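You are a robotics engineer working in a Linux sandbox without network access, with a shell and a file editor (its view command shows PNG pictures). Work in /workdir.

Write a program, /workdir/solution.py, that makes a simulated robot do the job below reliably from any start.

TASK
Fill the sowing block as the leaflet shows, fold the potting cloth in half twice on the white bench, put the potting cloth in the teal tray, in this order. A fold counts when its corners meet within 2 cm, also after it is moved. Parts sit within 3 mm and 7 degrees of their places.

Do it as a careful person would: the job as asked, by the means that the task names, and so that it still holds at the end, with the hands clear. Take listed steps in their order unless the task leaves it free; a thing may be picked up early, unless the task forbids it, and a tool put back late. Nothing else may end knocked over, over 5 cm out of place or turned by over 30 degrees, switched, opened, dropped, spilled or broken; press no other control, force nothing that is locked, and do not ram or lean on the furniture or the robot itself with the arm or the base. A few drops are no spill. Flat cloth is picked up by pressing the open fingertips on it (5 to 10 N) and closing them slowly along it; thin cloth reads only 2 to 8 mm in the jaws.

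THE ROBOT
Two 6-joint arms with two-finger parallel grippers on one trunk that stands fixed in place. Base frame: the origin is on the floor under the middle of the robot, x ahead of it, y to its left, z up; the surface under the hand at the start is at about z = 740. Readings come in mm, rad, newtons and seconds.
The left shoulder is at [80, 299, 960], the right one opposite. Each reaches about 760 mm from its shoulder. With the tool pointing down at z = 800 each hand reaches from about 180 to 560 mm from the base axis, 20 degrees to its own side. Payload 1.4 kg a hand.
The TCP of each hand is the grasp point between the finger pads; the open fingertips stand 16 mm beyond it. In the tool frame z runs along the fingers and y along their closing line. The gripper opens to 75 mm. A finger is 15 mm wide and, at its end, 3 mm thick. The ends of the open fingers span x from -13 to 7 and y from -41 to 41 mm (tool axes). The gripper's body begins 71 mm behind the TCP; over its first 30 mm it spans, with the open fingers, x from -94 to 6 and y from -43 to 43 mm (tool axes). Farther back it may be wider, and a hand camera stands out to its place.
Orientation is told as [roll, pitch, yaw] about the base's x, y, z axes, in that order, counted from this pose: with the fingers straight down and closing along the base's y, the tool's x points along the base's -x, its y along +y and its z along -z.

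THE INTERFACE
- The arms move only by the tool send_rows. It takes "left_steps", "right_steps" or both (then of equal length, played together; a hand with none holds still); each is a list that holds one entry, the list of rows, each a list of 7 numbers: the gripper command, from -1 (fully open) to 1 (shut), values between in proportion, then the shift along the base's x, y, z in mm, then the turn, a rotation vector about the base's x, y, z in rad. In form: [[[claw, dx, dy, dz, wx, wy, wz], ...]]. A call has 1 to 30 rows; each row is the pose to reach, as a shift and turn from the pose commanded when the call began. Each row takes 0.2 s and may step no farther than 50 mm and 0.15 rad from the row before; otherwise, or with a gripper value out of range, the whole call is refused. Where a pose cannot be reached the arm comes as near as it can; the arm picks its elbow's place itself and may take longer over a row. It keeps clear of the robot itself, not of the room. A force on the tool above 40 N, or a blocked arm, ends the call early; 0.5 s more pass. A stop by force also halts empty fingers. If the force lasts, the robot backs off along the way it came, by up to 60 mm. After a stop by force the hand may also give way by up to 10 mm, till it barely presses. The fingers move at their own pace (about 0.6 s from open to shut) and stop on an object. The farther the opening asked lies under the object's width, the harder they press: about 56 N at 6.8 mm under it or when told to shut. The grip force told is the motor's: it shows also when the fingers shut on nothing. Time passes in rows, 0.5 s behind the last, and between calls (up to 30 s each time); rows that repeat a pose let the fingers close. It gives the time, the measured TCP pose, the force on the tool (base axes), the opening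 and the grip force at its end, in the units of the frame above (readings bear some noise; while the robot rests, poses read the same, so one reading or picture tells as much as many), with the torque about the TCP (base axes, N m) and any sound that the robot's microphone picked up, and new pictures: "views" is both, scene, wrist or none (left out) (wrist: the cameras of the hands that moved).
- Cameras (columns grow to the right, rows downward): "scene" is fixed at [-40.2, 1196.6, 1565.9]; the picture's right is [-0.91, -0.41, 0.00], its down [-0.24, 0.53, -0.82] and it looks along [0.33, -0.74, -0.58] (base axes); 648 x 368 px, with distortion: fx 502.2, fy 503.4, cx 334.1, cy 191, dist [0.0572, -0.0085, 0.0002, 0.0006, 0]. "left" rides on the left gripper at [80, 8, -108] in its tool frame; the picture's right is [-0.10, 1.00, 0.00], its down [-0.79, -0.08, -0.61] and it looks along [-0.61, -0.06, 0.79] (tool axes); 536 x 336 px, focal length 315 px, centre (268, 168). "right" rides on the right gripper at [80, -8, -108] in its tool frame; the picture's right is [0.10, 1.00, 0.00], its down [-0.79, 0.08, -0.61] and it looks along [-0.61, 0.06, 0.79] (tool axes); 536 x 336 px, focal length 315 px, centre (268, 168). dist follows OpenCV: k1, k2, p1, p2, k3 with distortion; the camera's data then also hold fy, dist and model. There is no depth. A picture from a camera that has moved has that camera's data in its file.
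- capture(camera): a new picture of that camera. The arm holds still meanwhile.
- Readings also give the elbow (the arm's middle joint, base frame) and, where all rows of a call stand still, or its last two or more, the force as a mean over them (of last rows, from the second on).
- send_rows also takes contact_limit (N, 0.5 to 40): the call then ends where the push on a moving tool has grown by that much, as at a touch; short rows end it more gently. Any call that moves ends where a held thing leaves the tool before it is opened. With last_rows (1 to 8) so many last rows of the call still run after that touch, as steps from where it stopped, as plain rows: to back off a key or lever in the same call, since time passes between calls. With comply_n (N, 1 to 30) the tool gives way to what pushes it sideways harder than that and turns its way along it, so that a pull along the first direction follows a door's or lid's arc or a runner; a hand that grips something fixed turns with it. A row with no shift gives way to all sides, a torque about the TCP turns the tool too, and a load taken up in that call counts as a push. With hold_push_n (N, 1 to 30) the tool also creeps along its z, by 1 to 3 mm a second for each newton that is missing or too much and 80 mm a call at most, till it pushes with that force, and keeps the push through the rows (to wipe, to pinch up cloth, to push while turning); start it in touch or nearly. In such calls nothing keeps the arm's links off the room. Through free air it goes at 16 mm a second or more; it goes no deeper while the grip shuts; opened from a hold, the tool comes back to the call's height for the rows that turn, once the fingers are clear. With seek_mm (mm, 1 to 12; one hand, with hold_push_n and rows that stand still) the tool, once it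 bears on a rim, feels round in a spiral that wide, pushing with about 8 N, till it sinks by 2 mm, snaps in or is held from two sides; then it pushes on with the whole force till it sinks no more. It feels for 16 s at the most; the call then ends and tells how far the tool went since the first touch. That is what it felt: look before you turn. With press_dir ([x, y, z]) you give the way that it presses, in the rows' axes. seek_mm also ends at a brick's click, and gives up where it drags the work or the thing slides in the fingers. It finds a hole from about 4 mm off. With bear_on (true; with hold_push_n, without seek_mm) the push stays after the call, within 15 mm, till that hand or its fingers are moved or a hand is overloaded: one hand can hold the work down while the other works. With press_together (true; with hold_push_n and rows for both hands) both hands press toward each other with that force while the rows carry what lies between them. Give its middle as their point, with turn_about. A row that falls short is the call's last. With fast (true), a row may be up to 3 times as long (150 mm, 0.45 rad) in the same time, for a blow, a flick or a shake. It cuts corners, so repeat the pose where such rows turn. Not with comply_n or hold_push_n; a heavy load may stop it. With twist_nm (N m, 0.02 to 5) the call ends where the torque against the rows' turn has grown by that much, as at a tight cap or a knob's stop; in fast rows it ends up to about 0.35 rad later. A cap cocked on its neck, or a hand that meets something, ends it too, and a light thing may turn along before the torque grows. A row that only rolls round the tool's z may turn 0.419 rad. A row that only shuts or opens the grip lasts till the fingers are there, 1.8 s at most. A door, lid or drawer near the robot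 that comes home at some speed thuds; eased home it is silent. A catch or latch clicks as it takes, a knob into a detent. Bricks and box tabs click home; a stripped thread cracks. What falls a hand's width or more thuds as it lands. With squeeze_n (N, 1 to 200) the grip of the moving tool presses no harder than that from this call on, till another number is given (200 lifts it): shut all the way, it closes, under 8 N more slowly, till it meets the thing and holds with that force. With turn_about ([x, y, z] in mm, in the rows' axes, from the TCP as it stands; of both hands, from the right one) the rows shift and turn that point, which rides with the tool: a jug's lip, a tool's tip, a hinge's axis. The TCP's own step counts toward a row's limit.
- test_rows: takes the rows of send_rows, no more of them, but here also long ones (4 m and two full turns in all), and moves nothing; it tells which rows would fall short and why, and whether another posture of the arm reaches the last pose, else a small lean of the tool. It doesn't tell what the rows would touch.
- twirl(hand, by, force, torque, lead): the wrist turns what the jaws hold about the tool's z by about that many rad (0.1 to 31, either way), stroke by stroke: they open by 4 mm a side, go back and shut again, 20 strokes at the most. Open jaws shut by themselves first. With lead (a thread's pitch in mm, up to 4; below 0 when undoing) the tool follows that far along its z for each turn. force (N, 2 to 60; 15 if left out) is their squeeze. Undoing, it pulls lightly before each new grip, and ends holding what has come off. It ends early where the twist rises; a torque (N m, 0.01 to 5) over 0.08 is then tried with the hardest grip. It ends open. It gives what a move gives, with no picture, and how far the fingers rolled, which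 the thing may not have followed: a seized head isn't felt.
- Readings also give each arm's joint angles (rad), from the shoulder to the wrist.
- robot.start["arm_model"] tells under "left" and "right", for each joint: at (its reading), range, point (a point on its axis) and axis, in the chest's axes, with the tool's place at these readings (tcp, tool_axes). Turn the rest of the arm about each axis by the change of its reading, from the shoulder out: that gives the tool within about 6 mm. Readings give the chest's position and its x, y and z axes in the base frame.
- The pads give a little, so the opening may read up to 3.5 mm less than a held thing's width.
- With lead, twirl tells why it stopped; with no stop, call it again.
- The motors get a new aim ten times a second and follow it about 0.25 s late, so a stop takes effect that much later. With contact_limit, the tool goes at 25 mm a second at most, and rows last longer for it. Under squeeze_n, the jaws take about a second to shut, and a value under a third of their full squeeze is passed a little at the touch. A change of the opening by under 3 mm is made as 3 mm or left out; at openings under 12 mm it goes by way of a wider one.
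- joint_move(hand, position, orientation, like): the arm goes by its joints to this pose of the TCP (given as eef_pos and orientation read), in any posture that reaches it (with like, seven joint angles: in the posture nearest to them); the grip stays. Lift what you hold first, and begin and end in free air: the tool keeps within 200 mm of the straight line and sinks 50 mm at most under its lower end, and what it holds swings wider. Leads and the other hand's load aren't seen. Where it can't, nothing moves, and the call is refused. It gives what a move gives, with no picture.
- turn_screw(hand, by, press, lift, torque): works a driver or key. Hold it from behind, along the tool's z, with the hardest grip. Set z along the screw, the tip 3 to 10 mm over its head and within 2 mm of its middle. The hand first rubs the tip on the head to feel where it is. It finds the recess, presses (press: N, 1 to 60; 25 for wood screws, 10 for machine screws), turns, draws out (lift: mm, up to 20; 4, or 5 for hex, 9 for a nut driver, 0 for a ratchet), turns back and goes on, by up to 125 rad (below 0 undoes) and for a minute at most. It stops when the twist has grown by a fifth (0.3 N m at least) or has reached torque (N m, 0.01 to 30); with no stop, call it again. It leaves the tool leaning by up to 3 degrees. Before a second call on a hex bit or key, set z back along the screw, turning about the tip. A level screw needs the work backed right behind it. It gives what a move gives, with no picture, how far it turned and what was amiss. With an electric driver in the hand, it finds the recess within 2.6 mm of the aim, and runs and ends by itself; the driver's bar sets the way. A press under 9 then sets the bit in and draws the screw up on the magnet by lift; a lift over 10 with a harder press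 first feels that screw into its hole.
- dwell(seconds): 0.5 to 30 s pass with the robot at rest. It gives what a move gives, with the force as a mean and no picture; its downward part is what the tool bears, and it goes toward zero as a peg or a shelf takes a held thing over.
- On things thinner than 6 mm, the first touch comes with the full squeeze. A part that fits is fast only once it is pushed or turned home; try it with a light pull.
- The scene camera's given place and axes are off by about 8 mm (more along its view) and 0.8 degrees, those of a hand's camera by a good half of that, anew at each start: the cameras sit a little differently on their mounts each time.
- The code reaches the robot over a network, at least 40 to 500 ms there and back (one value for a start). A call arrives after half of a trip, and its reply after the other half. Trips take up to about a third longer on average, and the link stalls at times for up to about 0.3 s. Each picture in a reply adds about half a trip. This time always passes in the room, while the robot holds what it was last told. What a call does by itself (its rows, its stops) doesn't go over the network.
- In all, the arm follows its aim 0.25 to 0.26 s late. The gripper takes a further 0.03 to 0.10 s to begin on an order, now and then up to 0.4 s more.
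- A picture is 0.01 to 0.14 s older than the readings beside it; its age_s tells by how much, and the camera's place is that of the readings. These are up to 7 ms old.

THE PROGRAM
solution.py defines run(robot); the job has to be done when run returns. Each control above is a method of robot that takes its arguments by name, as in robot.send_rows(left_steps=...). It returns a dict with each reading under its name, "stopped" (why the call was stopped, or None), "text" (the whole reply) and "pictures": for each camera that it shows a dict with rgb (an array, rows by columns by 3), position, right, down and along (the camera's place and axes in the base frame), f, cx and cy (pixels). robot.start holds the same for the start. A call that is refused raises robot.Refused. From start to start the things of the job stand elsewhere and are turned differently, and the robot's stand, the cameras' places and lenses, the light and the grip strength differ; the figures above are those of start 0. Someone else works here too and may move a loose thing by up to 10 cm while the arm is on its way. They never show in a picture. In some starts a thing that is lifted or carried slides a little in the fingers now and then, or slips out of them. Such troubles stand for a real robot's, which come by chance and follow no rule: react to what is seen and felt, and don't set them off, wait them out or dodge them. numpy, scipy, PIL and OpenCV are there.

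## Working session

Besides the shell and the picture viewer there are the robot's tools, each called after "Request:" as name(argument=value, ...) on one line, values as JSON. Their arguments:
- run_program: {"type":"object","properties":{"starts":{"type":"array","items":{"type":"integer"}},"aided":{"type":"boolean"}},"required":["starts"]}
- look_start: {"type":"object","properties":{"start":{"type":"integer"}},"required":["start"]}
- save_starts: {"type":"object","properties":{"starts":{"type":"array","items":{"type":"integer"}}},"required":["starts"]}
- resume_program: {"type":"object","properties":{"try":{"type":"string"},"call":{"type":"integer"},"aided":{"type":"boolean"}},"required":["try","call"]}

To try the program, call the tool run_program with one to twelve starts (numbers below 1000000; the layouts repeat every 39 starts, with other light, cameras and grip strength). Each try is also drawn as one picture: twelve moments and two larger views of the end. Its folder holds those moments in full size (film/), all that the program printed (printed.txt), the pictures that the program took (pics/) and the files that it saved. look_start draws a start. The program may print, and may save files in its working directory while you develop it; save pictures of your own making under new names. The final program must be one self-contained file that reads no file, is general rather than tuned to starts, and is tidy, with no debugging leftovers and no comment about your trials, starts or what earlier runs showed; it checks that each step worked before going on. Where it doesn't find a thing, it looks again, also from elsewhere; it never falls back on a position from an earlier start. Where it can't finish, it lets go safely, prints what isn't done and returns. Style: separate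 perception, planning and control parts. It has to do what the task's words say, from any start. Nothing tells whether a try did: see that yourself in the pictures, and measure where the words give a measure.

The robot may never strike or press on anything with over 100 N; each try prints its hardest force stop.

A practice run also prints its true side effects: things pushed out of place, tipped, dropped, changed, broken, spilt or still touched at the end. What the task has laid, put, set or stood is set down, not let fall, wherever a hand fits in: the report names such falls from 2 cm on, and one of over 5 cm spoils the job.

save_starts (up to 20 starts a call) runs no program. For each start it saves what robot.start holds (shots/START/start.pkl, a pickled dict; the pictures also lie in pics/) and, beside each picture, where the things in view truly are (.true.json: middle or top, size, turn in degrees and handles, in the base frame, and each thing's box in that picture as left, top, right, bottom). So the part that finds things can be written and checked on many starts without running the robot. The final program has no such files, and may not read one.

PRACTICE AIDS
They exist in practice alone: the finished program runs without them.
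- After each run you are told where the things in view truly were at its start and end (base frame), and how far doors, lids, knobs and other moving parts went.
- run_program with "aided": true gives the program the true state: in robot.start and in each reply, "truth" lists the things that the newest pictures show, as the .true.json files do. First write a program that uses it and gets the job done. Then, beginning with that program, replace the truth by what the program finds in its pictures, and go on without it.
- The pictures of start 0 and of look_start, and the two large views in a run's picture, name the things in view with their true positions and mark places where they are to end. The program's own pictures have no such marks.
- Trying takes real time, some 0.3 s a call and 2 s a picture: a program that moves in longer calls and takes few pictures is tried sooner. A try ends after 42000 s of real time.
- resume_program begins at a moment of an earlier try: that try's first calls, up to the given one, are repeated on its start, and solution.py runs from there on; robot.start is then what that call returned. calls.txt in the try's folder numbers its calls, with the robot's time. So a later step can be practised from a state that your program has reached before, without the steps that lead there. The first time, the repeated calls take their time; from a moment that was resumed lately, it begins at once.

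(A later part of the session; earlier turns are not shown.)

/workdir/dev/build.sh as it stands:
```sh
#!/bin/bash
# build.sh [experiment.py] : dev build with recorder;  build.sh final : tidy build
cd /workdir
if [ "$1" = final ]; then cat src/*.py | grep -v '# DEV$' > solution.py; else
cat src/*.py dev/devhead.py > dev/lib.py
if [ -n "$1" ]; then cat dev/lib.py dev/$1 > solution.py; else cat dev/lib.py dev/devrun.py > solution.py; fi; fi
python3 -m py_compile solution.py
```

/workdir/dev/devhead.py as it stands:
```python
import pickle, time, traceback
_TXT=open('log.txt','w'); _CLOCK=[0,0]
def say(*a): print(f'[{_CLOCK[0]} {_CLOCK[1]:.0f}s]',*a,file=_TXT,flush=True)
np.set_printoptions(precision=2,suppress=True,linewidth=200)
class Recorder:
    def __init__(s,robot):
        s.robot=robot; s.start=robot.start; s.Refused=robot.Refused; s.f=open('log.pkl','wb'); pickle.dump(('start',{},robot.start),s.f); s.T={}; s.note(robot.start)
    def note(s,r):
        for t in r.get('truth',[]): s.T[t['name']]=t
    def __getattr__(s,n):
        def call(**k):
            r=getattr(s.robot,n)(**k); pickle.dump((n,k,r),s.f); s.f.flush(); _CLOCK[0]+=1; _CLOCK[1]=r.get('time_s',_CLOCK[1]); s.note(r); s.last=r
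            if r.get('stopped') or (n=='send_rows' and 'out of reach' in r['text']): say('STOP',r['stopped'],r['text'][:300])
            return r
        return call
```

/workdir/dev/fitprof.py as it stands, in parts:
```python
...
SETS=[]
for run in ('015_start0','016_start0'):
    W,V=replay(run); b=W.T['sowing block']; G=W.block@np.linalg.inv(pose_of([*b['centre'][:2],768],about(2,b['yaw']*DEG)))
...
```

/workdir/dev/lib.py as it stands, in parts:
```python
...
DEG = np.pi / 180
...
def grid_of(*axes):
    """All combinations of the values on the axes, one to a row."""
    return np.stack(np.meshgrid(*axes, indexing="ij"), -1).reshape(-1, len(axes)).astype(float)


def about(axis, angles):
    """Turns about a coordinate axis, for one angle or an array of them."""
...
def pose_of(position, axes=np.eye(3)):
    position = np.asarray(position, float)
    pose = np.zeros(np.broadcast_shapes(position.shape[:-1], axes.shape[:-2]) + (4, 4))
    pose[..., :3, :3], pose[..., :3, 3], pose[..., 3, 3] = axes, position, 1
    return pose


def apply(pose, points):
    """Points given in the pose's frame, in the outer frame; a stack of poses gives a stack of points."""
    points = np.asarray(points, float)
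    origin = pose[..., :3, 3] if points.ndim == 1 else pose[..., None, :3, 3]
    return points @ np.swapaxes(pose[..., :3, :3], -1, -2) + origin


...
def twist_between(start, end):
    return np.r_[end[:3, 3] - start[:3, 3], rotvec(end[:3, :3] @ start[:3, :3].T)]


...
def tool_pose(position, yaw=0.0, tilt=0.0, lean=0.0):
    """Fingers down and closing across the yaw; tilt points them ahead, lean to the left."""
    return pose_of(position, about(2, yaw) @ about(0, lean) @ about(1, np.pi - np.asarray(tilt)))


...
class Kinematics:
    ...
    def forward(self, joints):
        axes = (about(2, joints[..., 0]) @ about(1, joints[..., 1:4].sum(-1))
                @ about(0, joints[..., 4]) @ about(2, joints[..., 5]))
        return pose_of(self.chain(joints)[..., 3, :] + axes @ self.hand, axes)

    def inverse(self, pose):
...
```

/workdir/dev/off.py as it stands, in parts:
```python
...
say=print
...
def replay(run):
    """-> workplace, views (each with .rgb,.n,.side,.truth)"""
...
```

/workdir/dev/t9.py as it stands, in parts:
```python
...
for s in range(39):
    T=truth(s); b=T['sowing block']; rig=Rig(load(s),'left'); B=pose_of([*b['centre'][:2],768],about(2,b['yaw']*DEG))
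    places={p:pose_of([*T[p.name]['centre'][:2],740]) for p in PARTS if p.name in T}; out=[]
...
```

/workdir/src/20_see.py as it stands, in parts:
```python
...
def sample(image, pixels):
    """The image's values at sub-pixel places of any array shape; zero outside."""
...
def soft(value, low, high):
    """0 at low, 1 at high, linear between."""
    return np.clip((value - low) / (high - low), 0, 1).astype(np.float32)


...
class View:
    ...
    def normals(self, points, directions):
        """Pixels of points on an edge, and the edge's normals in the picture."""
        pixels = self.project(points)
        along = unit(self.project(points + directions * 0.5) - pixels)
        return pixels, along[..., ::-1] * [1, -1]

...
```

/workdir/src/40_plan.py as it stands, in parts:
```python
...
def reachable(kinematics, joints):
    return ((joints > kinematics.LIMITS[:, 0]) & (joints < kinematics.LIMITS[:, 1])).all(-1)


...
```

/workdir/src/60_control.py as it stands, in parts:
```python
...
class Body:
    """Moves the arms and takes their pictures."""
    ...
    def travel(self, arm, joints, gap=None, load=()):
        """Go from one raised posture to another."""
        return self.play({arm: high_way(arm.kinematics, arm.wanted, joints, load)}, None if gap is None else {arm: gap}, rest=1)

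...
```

View /workdir/view/a.png

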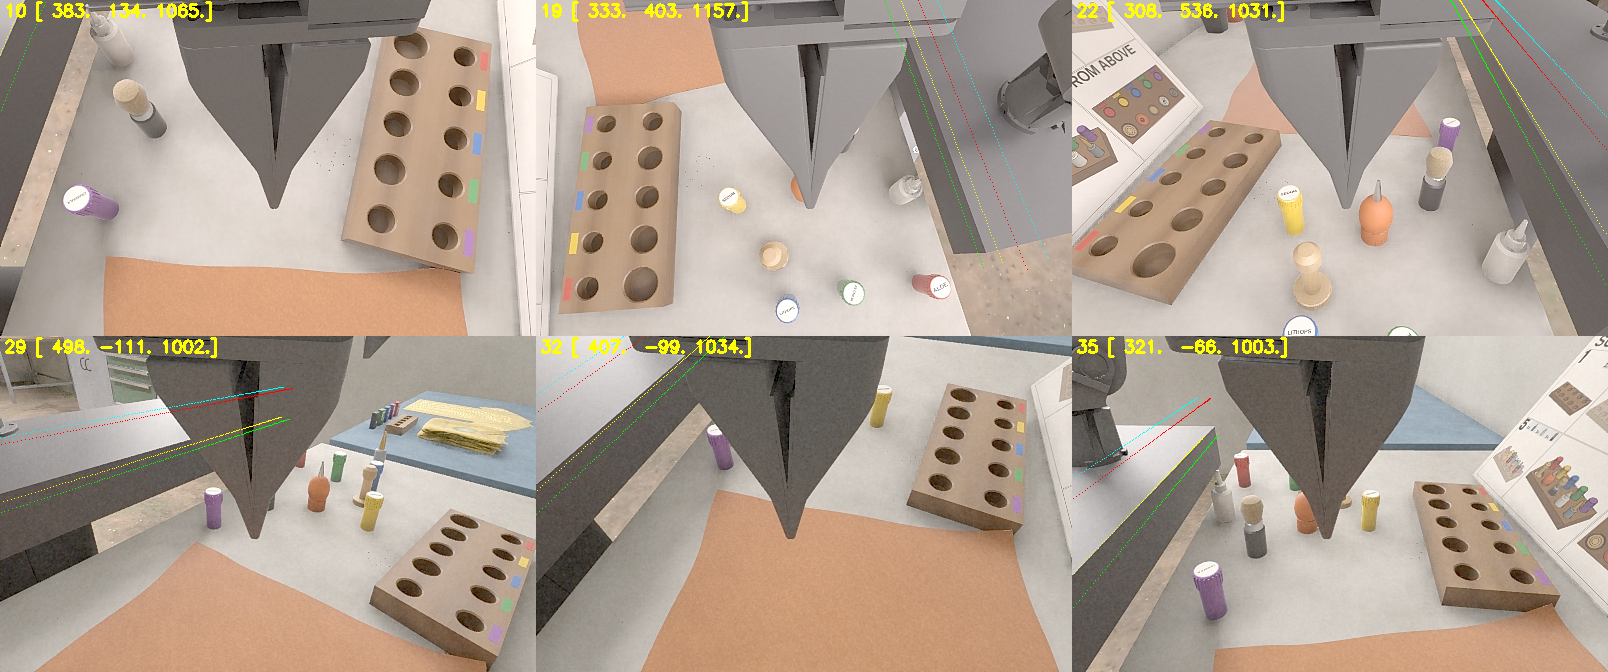

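```bash
cd /workdir/dev; cat > t10.py <<'EOF'
from off import *
for run in ('016_start0','015_start0'):
  W,V=replay(run); b=W.T['sowing block']; G=W.block@np.linalg.inv(pose_of([*b['centre'][:2],768],about(2,b['yaw']*DEG)))
  XZ=grid_of(np.arange(120,220,1.5),np.arange(770,920,1.5)); ys=np.arange(-350,351,14.); P=np.stack([XZ[:,:1]+0*ys,ys+0*XZ[:,:1],XZ[:,1:]+0*ys],-1); tot=0
  for v in V:
    uv,n=v.normals(apply(G,P.reshape(-1,3)),np.array([0,1.,0])); pr=np.stack([n[:,0]**2,2*n[:,0]*n[:,1],n[:,1]**2],-1)
    e=soft(np.sqrt(np.maximum((sample(v.tensor,uv)*pr).sum(-1),0)),.05,.5)*sample(v.free,uv); m=sample(v.free,uv).reshape(len(XZ),-1).sum(1)
    tot=tot+e.reshape(len(XZ),-1).sum(1)/(m+5)
  for _ in range(3):
    k=tot.argmax(); print(XZ[k],tot[k]); tot[np.linalg.norm(XZ-XZ[k],axis=1)<20]=0
EOF
python3 t10.py
cat > x3.py <<'EOF'
def run(robot):
    B=Body(robot); A=B.left
    B.travel(B.right,B.right.kinematics.inverse(tool_pose([270,-520,980],-.5,.1)))
    B.travel(A,A.kinematics.inverse(tool_pose([330,330,950],0,0)))
    o=A.kinematics.forward(A.command); first=True
    for y in (348,200):
      for yaw,tilt in ((0,0),(0,-10),(45,0),(-45,0),(90,0),(-90,0),(70,-10),(-70,-10),(90,20),(-90,20)):
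        xs=np.arange(290,139,-6); T=tool_pose(np.c_[xs,0*xs+y,0*xs+783],yaw*DEG,tilt*DEG)
        r=robot.test_rows(left_steps=[[[-0.1,*map(float,twist_between(o,t))] for t in T]])
        if first: say({k:v for k,v in r.items() if k not in('truth','pictures')}); first=False
        q=A.kinematics.inverse(T); ok=reachable(A.kinematics,q)
        say(y,yaw,tilt,'mine',xs[ok].min() if ok.any() else None,r['text'][:230].replace('\n',' '))
EOF
./build.sh x3.py
```

```text
[160.5 794. ] 8.359848
[160.5 860. ] 7.061311
[148.5 777.5] 6.540739
[162.  795.5] 6.631084
[148.5 780.5] 5.6249995
[166.5 771.5] 4.8893456
```

Request:
run_program(starts=[0], aided=true)

```text
start 0: the program ran to its end; ended at 8 s after 22 calls; force stops 0; side effects: none; picture: runs/017_start0/film.png
truly, at the start (base frame, mm): sowing block middle [530.0, 283.0, 754.0], turned -99.0 degrees; red seed tube middle [191.0, 462.0, 769.0], turned -167.0 degrees; yellow seed tube middle [397.0, 317.0, 769.0], turned -154.0 degrees; blue seed tube middle [355.0, 449.0, 769.0], turned -170.0 degrees; green seed tube middle [283.0, 448.0, 769.0], turned 57.0 degrees; purple seed tube middle [215.0, 168.0, 769.0], turned -139.0 degrees; soil tamper middle [362.0, 390.0, 775.0], turned -76.0 degrees; dust blower middle [307.0, 318.0, 782.0], turned -17.0 degrees; leaf brush middle [243.0, 263.0, 781.0], turned 118.0 degrees; dropper bottle middle [183.0, 348.0, 780.0], turned -24.0 degrees; seedling dibber middle [330.0, 560.0, 784.0], turned -169.0 degrees; potting cloth middle [420.0, -24.0, 741.0], its own corners [[226.0, 123.0, 742.0], [262.0, -198.0, 741.0], [603.0, -166.0, 741.0], [563.0, 148.0, 756.0]], 100% lying open; white bench top [498.0, 0.0, 740.0], turned -90.0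 degrees
truly, at the end (base frame, mm): sowing block middle [530.0, 283.0, 754.0], turned -99.0 degrees; red seed tube middle [191.0, 462.0, 769.0], turned -167.0 degrees; yellow seed tube middle [397.0, 317.0, 769.0], turned -154.0 degrees; blue seed tube middle [355.0, 449.0, 769.0], turned -170.0 degrees; green seed tube middle [283.0, 448.0, 769.0], turned 57.0 degrees; purple seed tube middle [215.0, 168.0, 769.0], turned -139.0 degrees; soil tamper middle [362.0, 390.0, 775.0], turned -76.0 degrees; dust blower middle [307.0, 318.0, 782.0], turned -17.0 degrees; leaf brush middle [243.0, 263.0, 781.0], turned 118.0 degrees; dropper bottle middle [183.0, 348.0, 780.0], turned -24.0 degrees; seedling dibber middle [330.0, 560.0, 784.0], turned -169.0 degrees; potting cloth middle [420.0, -24.0, 741.0], its own corners [[226.0, 123.0, 742.0], [262.0, -198.0, 741.0], [603.0, -166.0, 741.0], [563.0, 148.0, 756.0]], 100% lying open; white bench top [498.0, 0.0, 740.0], turned -90.0 degrees; teal tray top [461.0, -373.0, 744.0], turned -58.0 degrees; teal tray middle [461.0, -373.0, 752.0], turned -58.0 degrees; sowing leaflet middle [726.0, 281.0, 873.0], turned -92.0 degrees
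```

```bash
cd /workdir/dev; cut -c1-900 ../runs/017*/log.txt | head -1;  cut -c1-260 ../runs/017*/log.txt | tail -n +2
```

```text
[0 0s] {'stopped': None, 'text': "left hand would fall short: row 19, 20, 21, 22, 23, 24, 25, 26 (row 19: the arm would meet the robot's body; short by 4.0 mm and 0.0 rad; no clear posture reaches the last pose from here)", 'left hand would fall short': "row 19, 20, 21, 22, 23, 24, 25, 26 (row 19: the arm would meet the robot's body; short by 4.0 mm and 0.0 rad; no clear posture reaches the last pose from here)"}
[0 0s] 348 0 0 mine 140 left hand would fall short: row 19, 20, 21, 22, 23, 24, 25, 26 (row 19: the arm would meet the robot's body; short by 4.0 mm and 0.0 rad; no clear posture reaches the last pose from here)
[0 0s] 348 0 -10 mine 140 left hand would fall short: row 22, 23, 24, 25, 26 (row 22: the arm would meet the robot's body; short by 5.0 mm and 0.0 rad; no clear posture reaches the last pose from here)
[0 0s] 348 45 0 mine 140 left hand would fall short: row 15, 16, 17, 18, 19, 20, 21, 22, 23, 24, 25, 26 (row 15: the arm would meet the robot's body; short by 6.0 mm and 0.0 rad; no clear posture reaches the last pose from here)
[0 0s] 348 -45 0 mine 146 left hand would fall short: row 15, 16, 17, 18, 19, 20, 21, 22, 23, 24, 25, 26 (row 15: the arm would meet the robot's body; short by 7.0 mm and 0.0 rad; no clear posture reaches the last pose from here)
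[0 0s] 348 90 0 mine 140 left hand would fall short: row 12, 13, 14, 15, 16, 17, 18, 19, 20, 21, 22, 23, 24, 25, 26 (row 12: the arm would meet the robot's body; short by 4.0 mm and 0.0 rad; no clear posture reaches the last pose from here)
[0 0s] 348 -90 0 mine 176 left hand would fall short: row 12, 13, 14, 15, 16, 17, 18, 19, 20, 21, 22, 23, 24, 25, 26 (row 12: the arm would meet the robot's body; short by 4.0 mm and 0.0 rad; no clear posture reaches the last pose from here)
[0 0s] 348 70 -10 mine 140 left hand would fall short: row 14, 15, 16, 17, 18, 19, 20, 21, 22, 23, 24, 25, 26 (row 14: the arm would meet the robot's body; short by 9.0 mm and 0.0 rad; no clear posture reaches the last pose from here)
[0 0s] 348 -70 -10 mine 152 left hand would fall short: row 13, 14, 15, 16, 17, 18, 19, 20, 21, 22, 23, 24, 25, 26 (row 13: the arm would meet the robot's body; short by 4.0 mm and 0.0 rad; no clear posture reaches the last pose from here)
[0 0s] 348 90 20 mine 176 left hand would fall short: row 12, 13, 14, 15, 16, 17, 18, 19, 20, 21, 22, 23, 24, 25, 26 (row 12: the arm would meet the robot's body; short by 4.0 mm and 0.0 rad; no clear posture reaches the last pose from here)
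[0 0s] 348 -90 20 mine 242 left hand would fall short: row 12, 13, 14, 15, 16, 17, 18, 19, 20, 21, 22, 23, 24, 25, 26 (row 12: the arm would meet the robot's body; short by 4.0 mm and 0.0 rad; no clear posture reaches the last pose from here)
[0 0s] 200 0 0 mine 140 left hand would fall short: row 22, 23, 24, 25, 26 (row 22: the arm would meet the robot's body; short by 7.0 mm and 0.0 rad; no clear posture reaches the last pose from here)
[0 0s] 200 0 -10 mine 140 left hand would fall short: row 22, 23, 24, 25, 26 (row 22: the arm would meet the robot's body; short by 5.0 mm and 0.0 rad; no clear posture reaches the last pose from here)
[0 0s] 200 45 0 mine 140 left hand would fall short: row 15, 16, 17, 18, 19, 20, 21, 22, 23, 24, 25, 26 (row 15: the arm would meet the robot's body; short by 6.0 mm and 0.0 rad; no clear posture reaches the last pose from here)
[0 0s] 200 -45 0 mine 140 left hand would fall short: row 15, 16, 17, 18, 19, 20, 21, 22, 23, 24, 25, 26 (row 15: the arm would meet the robot's body; short by 7.0 mm and 0.0 rad; no clear posture reaches the last pose from here)
[0 0s] 200 90 0 mine 212 left hand would fall short: row 12, 13, 14, 15, 16, 17, 18, 19, 20, 21, 22, 23, 24, 25, 26 (row 12: the arm would meet the robot's body; short by 4.0 mm and 0.0 rad; no clear posture reaches the last pose from here)
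[0 0s] 200 -90 0 mine 140 left hand would fall short: row 12, 13, 14, 15, 16, 17, 18, 19, 20, 21, 22, 23, 24, 25, 26 (row 12: the arm would meet the robot's body; short by 4.0 mm and 0.0 rad; no clear posture reaches the last pose from here)
[0 0s] 200 70 -10 mine 152 left hand would fall short: row 14, 15, 16, 17, 18, 19, 20, 21, 22, 23, 24, 25, 26 (row 14: the arm would meet the robot's body; short by 9.0 mm and 0.0 rad; no clear posture reaches the last pose from here)
[0 0s] 200 -70 -10 mine 140 left hand would fall short: row 13, 14, 15, 16, 17, 18, 19, 20, 21, 22, 23, 24, 25, 26 (row 13: the arm would meet the robot's body; short by 4.0 mm and 0.0 rad; no clear posture reaches the last pose from here)
[0 0s] 200 90 20 mine None left hand would fall short: row 3, 4, 5, 6, 7, 8, 9, 10, 11, 12, 13, 14, 15, 16, 17, 18, 19, 20, 21, 22, 23, 24, 25, 26 (row 3: joint 6 at its end (1 is at the shoulder); short by 7.0 mm and 0.0 rad; no clear posture reaches the l
[0 0s] 200 -90 20 mine 158 left hand would fall short: row 12, 13, 14, 15, 16, 17, 18, 19, 20, 21, 22, 23, 24, 25, 26 (row 12: the arm would meet the robot's body; short by 4.0 mm and 0.0 rad; no clear posture reaches the last pose from here)
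```

```bash
cd /workdir && ls -la . src dev && wc -l src/*.py && cat src/00_head.py src/10_things.py src/12_parts.py
```

```text
.:
total 100
drwxr-xr-x 10 agent agent  4096 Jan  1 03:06 .
drwxr-xr-x 22 root  root   4096 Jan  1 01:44 ..
drwxr-xr-x  2 agent agent  4096 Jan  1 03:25 __pycache__
drwxr-xr-x  2 agent agent  4096 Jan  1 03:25 dev
drwxr-xr-x  2 agent agent  4096 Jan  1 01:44 pics
drwxr-xr-x 20 agent agent  4096 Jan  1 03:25 runs
drwxr-xr-x 41 agent agent  4096 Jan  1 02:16 shots
-rw-r--r--  1 agent agent 54616 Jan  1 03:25 solution.py
drwxr-xr-x  2 agent agent  4096 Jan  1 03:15 src
drwxr-xr-x  3 agent agent  4096 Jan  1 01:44 start0
drwxr-xr-x  2 agent agent  4096 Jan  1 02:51 view

dev:
total 736
drwxr-xr-x  2 agent agent   4096 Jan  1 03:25 .
drwxr-xr-x 10 agent agent   4096 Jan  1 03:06 ..
-rw-r--r--  1 agent agent   1283 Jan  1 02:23 _kin_part.py
-rwxr-xr-x  1 agent agent    374 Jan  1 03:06 build.sh
-rw-r--r--  1 agent agent 525545 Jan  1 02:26 calib.pkl
-rw-r--r--  1 agent agent   6480 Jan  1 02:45 clothlib.py
-rw-r--r--  1 agent agent   1232 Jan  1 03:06 common.py
-rw-r--r--  1 agent agent    855 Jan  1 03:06 devhead.py
-rw-r--r--  1 agent agent   1144 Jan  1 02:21 e1.py
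-rw-r--r--  1 agent agent   1303 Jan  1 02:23 e2.py
-rw-r--r--  1 agent agent   1295 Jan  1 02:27 e3.py
-rw-r--r--  1 agent agent    116 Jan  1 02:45 e4.py
-rw-r--r--  1 agent agent   1242 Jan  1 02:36 e5.py
-rw-r--r--  1 agent agent    538 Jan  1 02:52 e6.py
-rw-r--r--  1 agent agent    786 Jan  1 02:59 e7.py
-rw-r--r--  1 agent agent   1769 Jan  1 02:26 errmodel.py
-rw-r--r--  1 agent agent   1454 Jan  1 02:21 explib.py
-rw-r--r--  1 agent agent   2707 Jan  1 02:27 explib2.py
-rw-r--r--  1 agent agent   4099 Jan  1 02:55 finger.pkl
-rw-r--r--  1 agent agent   5531 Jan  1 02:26 fitblock.py
-rw-r--r--  1 agent agent   4205 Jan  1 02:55 fitfinger.py
-rw-r--r--  1 agent agent   2378 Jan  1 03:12 fitprof.py
-rw-r--r--  1 agent agent   1490 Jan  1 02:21 kin.py
-rw-r--r--  1 agent agent  53803 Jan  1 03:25 lib.py
-rw-r--r--  1 agent agent   1786 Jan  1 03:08 off.py
-rw-r--r--  1 agent agent    707 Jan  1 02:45 show.py
-rw-r--r--  1 agent agent    973 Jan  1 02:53 t1.py
-rw-r--r--  1 agent agent    759 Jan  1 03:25 t10.py
-rw-r--r--  1 agent agent    515 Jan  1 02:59 t2.py
-rw-r--r--  1 agent agent    872 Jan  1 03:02 t3.py
-rw-r--r--  1 agent agent   1088 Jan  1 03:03 t4.py
-rw-r--r--  1 agent agent    822 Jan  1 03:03 t5.py
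-rw-r--r--  1 agent agent    611 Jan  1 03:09 t6.py
-rw-r--r--  1 agent agent    840 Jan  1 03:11 t7.py
-rw-r--r--  1 agent agent    618 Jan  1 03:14 t8.py
-rw-r--r--  1 agent agent    824 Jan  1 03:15 t9.py
-rw-r--r--  1 agent agent    559 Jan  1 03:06 x1.py
-rw-r--r--  1 agent agent   1412 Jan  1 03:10 x2.py
-rw-r--r--  1 agent agent    813 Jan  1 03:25 x3.py

src:
total 80
drwxr-xr-x  2 agent agent  4096 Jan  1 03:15 .
drwxr-xr-x 10 agent agent  4096 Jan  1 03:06 ..
-rw-r--r--  1 agent agent  6303 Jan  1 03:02 00_head.py
-rw-r--r--  1 agent agent  4453 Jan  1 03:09 10_things.py
-rw-r--r--  1 agent agent  5094 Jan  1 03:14 12_parts.py
-rw-r--r--  1 agent agent 14114 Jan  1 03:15 20_see.py
-rw-r--r--  1 agent agent  4044 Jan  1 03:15 25_seeparts.py
-rw-r--r--  1 agent agent  5398 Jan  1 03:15 40_plan.py
-rw-r--r--  1 agent agent  4545 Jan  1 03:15 44_grasps.py
-rw-r--r--  1 agent agent  5444 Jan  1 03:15 60_control.py
-rw-r--r--  1 agent agent  3553 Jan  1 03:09 70_survey.py
  151 src/00_head.py
   94 src/10_things.py
   82 src/12_parts.py
  272 src/20_see.py
   73 src/25_seeparts.py
  100 src/40_plan.py
   97 src/44_grasps.py
  123 src/60_control.py
   72 src/70_survey.py
 1064 total
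"""Fill the sowing block, fold the potting cloth twice and put it in the teal tray.

Lengths are in mm and angles in rad. Poses are 4x4 matrices, in the base frame unless said otherwise.
The file runs from geometry and the models of the things through perception, planning and control to the job.
"""
import itertools
from dataclasses import dataclass

import cv2
import numpy as np
from scipy.optimize import least_squares
from scipy.spatial.transform import Rotation

DEG = np.pi / 180
UP = np.array([0.0, 0.0, 1.0])


class Failure(Exception):
    """A step that did not work."""


# ======================================================================================================
# Geometry
# ======================================================================================================

def rot(vector):
    return Rotation.from_rotvec(vector).as_matrix()


def rotvec(matrix):
    return Rotation.from_matrix(matrix).as_rotvec()


def unit(vectors):
    return vectors / np.maximum(np.linalg.norm(vectors, axis=-1, keepdims=True), 1e-9)


def wrap(angle):
    return (angle + np.pi) % (2 * np.pi) - np.pi


def heading(vector):
    return np.arctan2(vector[..., 1], vector[..., 0])


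def grid_of(*axes):
    """All combinations of the values on the axes, one to a row."""
    return np.stack(np.meshgrid(*axes, indexing="ij"), -1).reshape(-1, len(axes)).astype(float)


def about(axis, angles):
    """Turns about a coordinate axis, for one angle or an array of them."""
    i, j = (axis + 1) % 3, (axis + 2) % 3
    turns = np.zeros(np.shape(angles) + (3, 3))
    turns[..., axis, axis] = 1
    turns[..., i, i] = turns[..., j, j] = np.cos(angles)
    turns[..., j, i] = np.sin(angles)
    turns[..., i, j] = -np.sin(angles)
    return turns


def pose_of(position, axes=np.eye(3)):
    position = np.asarray(position, float)
    pose = np.zeros(np.broadcast_shapes(position.shape[:-1], axes.shape[:-2]) + (4, 4))
    pose[..., :3, :3], pose[..., :3, 3], pose[..., 3, 3] = axes, position, 1
    return pose


def apply(pose, points):
    """Points given in the pose's frame, in the outer frame; a stack of poses gives a stack of points."""
    points = np.asarray(points, float)
    origin = pose[..., :3, 3] if points.ndim == 1 else pose[..., None, :3, 3]
    return points @ np.swapaxes(pose[..., :3, :3], -1, -2) + origin


def nudged(pose, twist):
    """The pose shifted by twist[:3] and turned about its own origin by twist[3:], in outer axes."""
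    return pose_of(pose[:3, 3] + twist[:3], rot(twist[3:]) @ pose[:3, :3])


def twist_between(start, end):
    return np.r_[end[:3, 3] - start[:3, 3], rotvec(end[:3, :3] @ start[:3, :3].T)]


def shifted(pose, shift):
    return pose_of(pose[..., :3, 3] + shift, pose[..., :3, :3])


def tool_pose(position, yaw=0.0, tilt=0.0, lean=0.0):
    """Fingers down and closing across the yaw; tilt points them ahead, lean to the left."""
    return pose_of(position, about(2, yaw) @ about(0, lean) @ about(1, np.pi - np.asarray(tilt)))


def poses_between(start, end, step, turn=0.12):
    """Evenly spaced poses after start up to end."""
    twist = twist_between(start, end)
    count = max(1, int(np.ceil(max(np.linalg.norm(twist[:3]) / step, np.linalg.norm(twist[3:]) / turn))))
    return [nudged(start, twist * k / count) for k in range(1, count + 1)]


class Kinematics:
    """An arm as heading, shoulder, elbow, wrist pitch, wrist swing and roll; works on stacks of poses."""

    LIMITS = np.array([[-2.4, 2.4], [-1.45, 1.95], [0.36, 2.7], [-1.2, 1.72], [-1.45, 1.45], [-1.93, 1.93]])

    def __init__(self, start, side):
        model = start["arm_model"][side]
        points, axes = np.array(model["point"]), np.array(model["axis"])
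        wrist = points[5] + axes[5] * ((points[6] - points[5]) @ axes[5])
        self.base = np.array(start["chest position"]) + [points[0, 0], points[0, 1], points[1, 2]]
        self.setback = np.linalg.norm((points[1] - points[0])[:2])
        self.links = np.linalg.norm([points[3] - points[1], points[4] - points[3], wrist - points[4]], axis=1)
        self.hand = np.array(model["tool_axes"]) @ (model["tcp"] - wrist)

    def chain(self, joints):
        """The places of shoulder, elbow, wrist pitch joint and wrist centre."""
        pitch = np.cumsum(joints[..., 1:4], -1)
        zero = np.zeros_like(pitch[..., :1])
        out = self.setback + np.cumsum(np.concatenate([zero, self.links * np.sin(pitch)], -1), -1)
        up = np.cumsum(np.concatenate([zero, self.links * np.cos(pitch)], -1), -1)
        return self.base + np.stack([out * np.cos(joints[..., :1]), out * np.sin(joints[..., :1]), up], -1)

    def forward(self, joints):
        axes = (about(2, joints[..., 0]) @ about(1, joints[..., 1:4].sum(-1))
                @ about(0, joints[..., 4]) @ about(2, joints[..., 5]))
        return pose_of(self.chain(joints)[..., 3, :] + axes @ self.hand, axes)

    def inverse(self, pose):
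        wrist = apply(pose, -self.hand) - self.base
        bearing = heading(wrist)
        axes = about(2, -bearing) @ pose[..., :3, :3]
        pitch = np.arctan2(axes[..., 0, 2], axes[..., 2, 2]) % (2 * np.pi)
        swing = -np.arcsin(np.clip(axes[..., 1, 2], -1, 1))
        roll = np.arctan2(axes[..., 1, 0], axes[..., 1, 1])
        upper, fore, last = self.links
        out = np.hypot(wrist[..., 0], wrist[..., 1]) - self.setback - last * np.sin(pitch)
        up = wrist[..., 2] - last * np.cos(pitch)
        elbow = np.arccos(np.clip((out**2 + up**2 - upper**2 - fore**2) / (2 * upper * fore), -1, 1))
        shoulder = np.arctan2(out, up) - np.arctan2(fore * np.sin(elbow), upper + fore * np.cos(elbow))
        return np.stack([bearing, shoulder, elbow, pitch - shoulder - elbow, swing, roll], -1)

    def levers(self, joints):
        """How hard the hand's weight turns each joint, in units of a 300 mm lever."""
        pose, chain = self.forward(joints), self.chain(joints)
        arms = apply(pose, [-44.0, 0.0, -130.0])[..., None, :] - chain
        plane = about(2, joints[..., 0])
        swing_axis = (plane @ about(1, joints[..., 1:4].sum(-1)))[..., 0]
        axes = np.stack([plane[..., 1]] * 3 + [swing_axis], -2)
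        levers = np.zeros(joints.shape)
        levers[..., 1:5] = (np.cross(arms, -UP) * axes).sum(-1) / 300
        return levers


# ======================================================================================================
# The things: hand, block and parts
# ======================================================================================================

BENCH = 740.0


def line_points(start, end, step):
    """Points along a line, away from its ends, and its direction at each."""
    start, end = np.asarray(start, float), np.asarray(end, float)
    count = max(2, int(np.linalg.norm(end - start) / step))
    shares = np.arange(1, count + 1)[:, None] / (count + 1)
    return start + (end - start) * shares, np.tile(unit(end - start), (count, 1))


def joined(pieces):
    return tuple(np.concatenate(column) for column in zip(*pieces))


class Hand:
    """The gripper's shape in the tool frame."""

    OPEN = 75.0
    TIP = 16.0
    FINGER_OUTLINE = np.array([[6.4, 23, -50], [6, 7.2, -11.3], [5.9, 2.4, 16], [5, 0, 16], [-5.2, 0, 16],
                               [-17.2, 0, 2.9], [-40.7, 0, -33]])

    @classmethod
    def outline(cls, gap):
        corners = [(cls.FINGER_OUTLINE + [0, gap / 2, 0]) * [1, side, 1] for side in (1, -1)]
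        return joined(line_points(a, b, 2.5) for finger in corners for a, b in zip(finger, finger[1:]))

    @classmethod
    def hulls(cls, gap):
        """Convex pieces that together cover what the hand's own camera sees of it."""
        tip = [[6, 0, 16], [6, 2.4, 16], [-5.2, 0, 16], [-17.2, 0, 2.9], [6, 7.2, -11.3], [6, 0, -11.3], [-27, 0, -12]]
        root = [[6, 7.2, -11.3], [6, 0, -11.3], [-27, 0, -12], [6.4, 23, -50], [6.4, 24, -70], [6, 0, -70], [-65, 0, -70]]
        plate = grid_of([8, -30], [-70, 70], [-63, -75])
        return [(np.array(piece) + [0, gap / 2, 0]) * [1, side, 1] for piece in (tip, root) for side in (1, -1)] + [plate]

    @classmethod
    def balls(cls, gap):
        """Rows of x, y, z and radius that fill the fingers, the body and the camera."""
        rows = []
        for z in (14.5, 9, 2, -6, -15, -25, -36, -48, -58):
            back = np.interp(z, [-47, -33, -14, 4, 16], [-88, -58, -38, -19, -7])
            radius = np.interp(z, [-50, -11, 16], [23, 7.2, 2.6]) / 2
            for x in np.linspace(back + radius, 6 - radius, int((6 - back) / (4 + radius)) + 1):
                rows += [[x, side * (gap / 2 + radius), z, radius] for side in (1, -1)]
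        rows += [[x, y, -77, 15] for x in (-82, -57, -32, -7) for y in (-42, -14, 14, 42)]
        rows += [[x, 0, -122, 9] for x in (0, 18, 36, 54, 72)]
        return np.array(rows + [[90, 0, -122, 24], [-44, 0, -115, 36], [-44, 0, -185, 70]])


class Block:
    """The sowing block. Its frame lies in the middle of its top, with y toward the colour marks."""

    HALF = np.array([128.0, 58.0])
    HEIGHT = 28.0
    TOP = BENCH + HEIGHT
    CHAMFER = 1.2
    HOLES = np.array([[x, y, 0.0] for y in (30, -30) for x in (-102, -51, 0, 51, 102)])
    BORES = np.array([24, 24, 24, 24, 24, 38, 32, 28, 31, 26]) / 2
    CORNERS = np.c_[HALF * [[-1, -1], [1, -1], [1, 1], [-1, 1]], np.zeros(4)]

    @classmethod
    def outline(cls, eye):
        """The edges seen from a point: points and directions."""
        pieces = []
        for a, b in zip(cls.CORNERS, np.roll(cls.CORNERS, -1, 0)):
            pieces.append(line_points(a, b, 4))
            if (eye - a) @ np.cross(b - a, UP) > 0:
                pieces.append(line_points(a - cls.HEIGHT * UP, b - cls.HEIGHT * UP, 4))
        for hole in cls.HOLES[:5]:
            mark = hole + [[-12, 16.5, 0.2], [12, 16.5, 0.2], [12, 25, 0.2], [-12, 25, 0.2]]
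            pieces += [line_points(a, b, 3) for a, b in zip(mark, np.roll(mark, -1, 0))]
        turns = about(2, np.arange(24) * np.pi / 12)
        for hole, bore in zip(cls.HOLES, cls.BORES):
            inner = hole + turns[..., 0] * bore - cls.CHAMFER * UP
            covered = ((eye - inner) * turns[..., 0]).sum(1) > (eye - inner)[:, 2]
            pieces.append((np.where(covered[:, None], hole + turns[..., 0] * (bore + cls.CHAMFER), inner), turns[..., 1]))
        return joined(pieces)

    @classmethod
    def hull(cls):
        return np.r_[cls.CORNERS, cls.CORNERS - cls.HEIGHT * UP]

    @classmethod
    def distance(cls, points):
        """Distance from points in the block's frame to its body."""
        beyond = np.abs(points + cls.HEIGHT / 2 * UP) - np.r_[cls.HALF, cls.HEIGHT / 2]
        return np.linalg.norm(np.maximum(beyond, 0), axis=-1) + np.minimum(beyond.max(-1), 0)


class Part:
    """A turned part. Its frame lies in the middle of its foot, with z along its axis.

    It is held at the height grip. The profile lists height, radius and the material from there on, from the foot's
    rim up to the top.
    """

    def __init__(self, name, hole, grip, profile):
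        self.name, self.hole, self.grip = name, hole, grip
        self.profile = np.array([(0, 0)] + [row[:2] for row in profile] + [(profile[-1][0], 0)], float)
        self.materials = [profile[0][2]] + [row[2] for row in profile]
        self.height, self.width = self.profile[-1, 0], 2 * self.profile[:, 1].max()
        self.normals = unit(np.diff(self.profile, axis=0)[:, ::-1] * [-1, 1])
        heights = np.linspace(4, self.height - 4, 10)
        self.bands = np.c_[heights, self.radius(heights)]
        self.band_materials = [self.materials[k - 1] for k in np.searchsorted(self.profile[:, 0], heights)]
        heights = np.linspace(0, self.height, 16)
        self.discs = np.c_[heights, np.max([self.radius(heights + offset) for offset in (-2, 0, 2)], 0)]

    def radius(self, z):
        return np.interp(z, self.profile[1:-1, 0], self.profile[1:-1, 1], left=0, right=0)

    def hides(self, points, eye):
        """Whether the part's own body lies between points on it and the eye."""
        ray = points[:, None] + unit(eye - points)[:, None] * np.geomspace(1.5, 70, 14)[:, None]
        return (np.hypot(ray[..., 0], ray[..., 1]) < self.radius(ray[..., 2]) - 0.25).any(1)

    def outline(self, eye):
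        """The silhouette and the lines between materials, seen from a point: points and directions."""
        distance, bearing, pieces = np.hypot(eye[0], eye[1]), heading(eye), []
        for (z0, r0), (z1, r1), (up, out) in zip(self.profile, self.profile[1:], self.normals):
            cosine = (out * r0 - up * (eye[2] - z0)) / (out * distance + 1e-9)
            if abs(cosine) < 1 and z1 - z0 > 3.5:
                for turn in about(2, bearing + np.arccos(cosine) * np.array([1, -1])):
                    pieces.append(line_points(turn @ [r0, 0, z0], turn @ [r1, 0, z1], 2))
        for k, (z, r) in enumerate(self.profile[1:-1]):
            turns = about(2, bearing + np.linspace(0, 2 * np.pi, int(2.5 * r) + 2, endpoint=False))
            points = turns @ [r, 0, z]
            below, above = (((eye - points) * (turns @ [out, 0, up])).sum(1) > 0 for up, out in self.normals[k:k + 2])
            shown = below | above if self.materials[k] != self.materials[k + 1] else below != above
            pieces.append((points[shown], turns[shown][..., 1]))
        points, directions = joined(pieces)
        shown = ~self.hides(points, eye)
        return points[shown], directions[shown]

    def distance(self, points):
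        """Distance from points in the part's frame to its body."""
        beyond = np.maximum(np.hypot(points[:, 0], points[:, 1])[:, None] - self.discs[:, 1], 0)
        return np.hypot(beyond, points[:, 2:] - self.discs[:, 0]).min(1)

    def balls(self, pose):
        """Rows of x, y, z and radius that roughly fill the part."""
        rim = about(2, np.arange(6) * np.pi / 3) @ [self.profile[2, 1] - 4, 0, 4]
        return np.c_[apply(pose, np.r_[rim, self.bands[2:, :1] * UP]), np.r_[[4.5] * 6, self.bands[2:, 1]]]

    def hull(self, pose):
        turns = about(2, np.arange(8) * np.pi / 4)
        return apply(pose, np.concatenate([turns @ [1.08 * r, 0, z] for z, r in self.profile]))


def seed_tube(colour, hole):
    return Part(colour + " seed tube", hole, 50, [(0, 10, colour), (1, 11, colour), (39, 11, colour), (39.1, 12.5, colour),
                                                  (56, 12.5, colour), (58, 10.6, "label")])


# In the leaflet's order. Holes 0 to 4 lie by the colour marks, 5 to 9 in the other row, both from the red end.
PARTS = [
    seed_tube("blue", 2), seed_tube("yellow", 1), seed_tube("red", 0), seed_tube("purple", 4), seed_tube("green", 3),
    Part("dust blower", 6, 43, [(0, 14, "rubber"), (1, 15, "rubber"), (19, 15, "rubber"), (28, 17.3, "rubber"),
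                                (37, 18, "rubber"), (46, 16.5, "rubber"), (55, 11.5, "rubber"), (60, 4.5, "steel"),
                                (85, 1.5, "steel")]),
    Part("soil tamper", 5, 60, [(0, 17, "beech"), (1, 18, "beech"), (8, 18, "beech"), (12, 8, "beech"), (47, 8, "beech"),
                                (54, 11.5, "beech"), (65, 11.5, "beech"), (71, 7, "beech")]),
    Part("seedling dibber", 9, 43, [(0, 11, "grey"), (1, 12, "grey"), (47, 12, "grey"), (50.5, 9, "grey"),
                                    (50.6, 6, "brass"), (70, 5, "brass"), (88, 2, "brass")]),
    Part("dropper bottle", 8, 42, [(0, 13.5, "milky"), (1, 14.5, "milky"), (42, 14.5, "milky"), (47, 10, "milky"),
                                   (47.1, 8, "milky"), (57, 8, "milky"), (57.1, 4, "milky"), (79, 1.6, "milky")]),
    Part("leaf brush", 7, 43, [(0, 12, "black"), (1, 13, "black"), (39, 13, "black"), (42, 11, "steel"),
                               (52, 11, "bristle"), (70, 14, "bristle"), (80, 11, "bristle"), (83, 5, "bristle")]),
]
```

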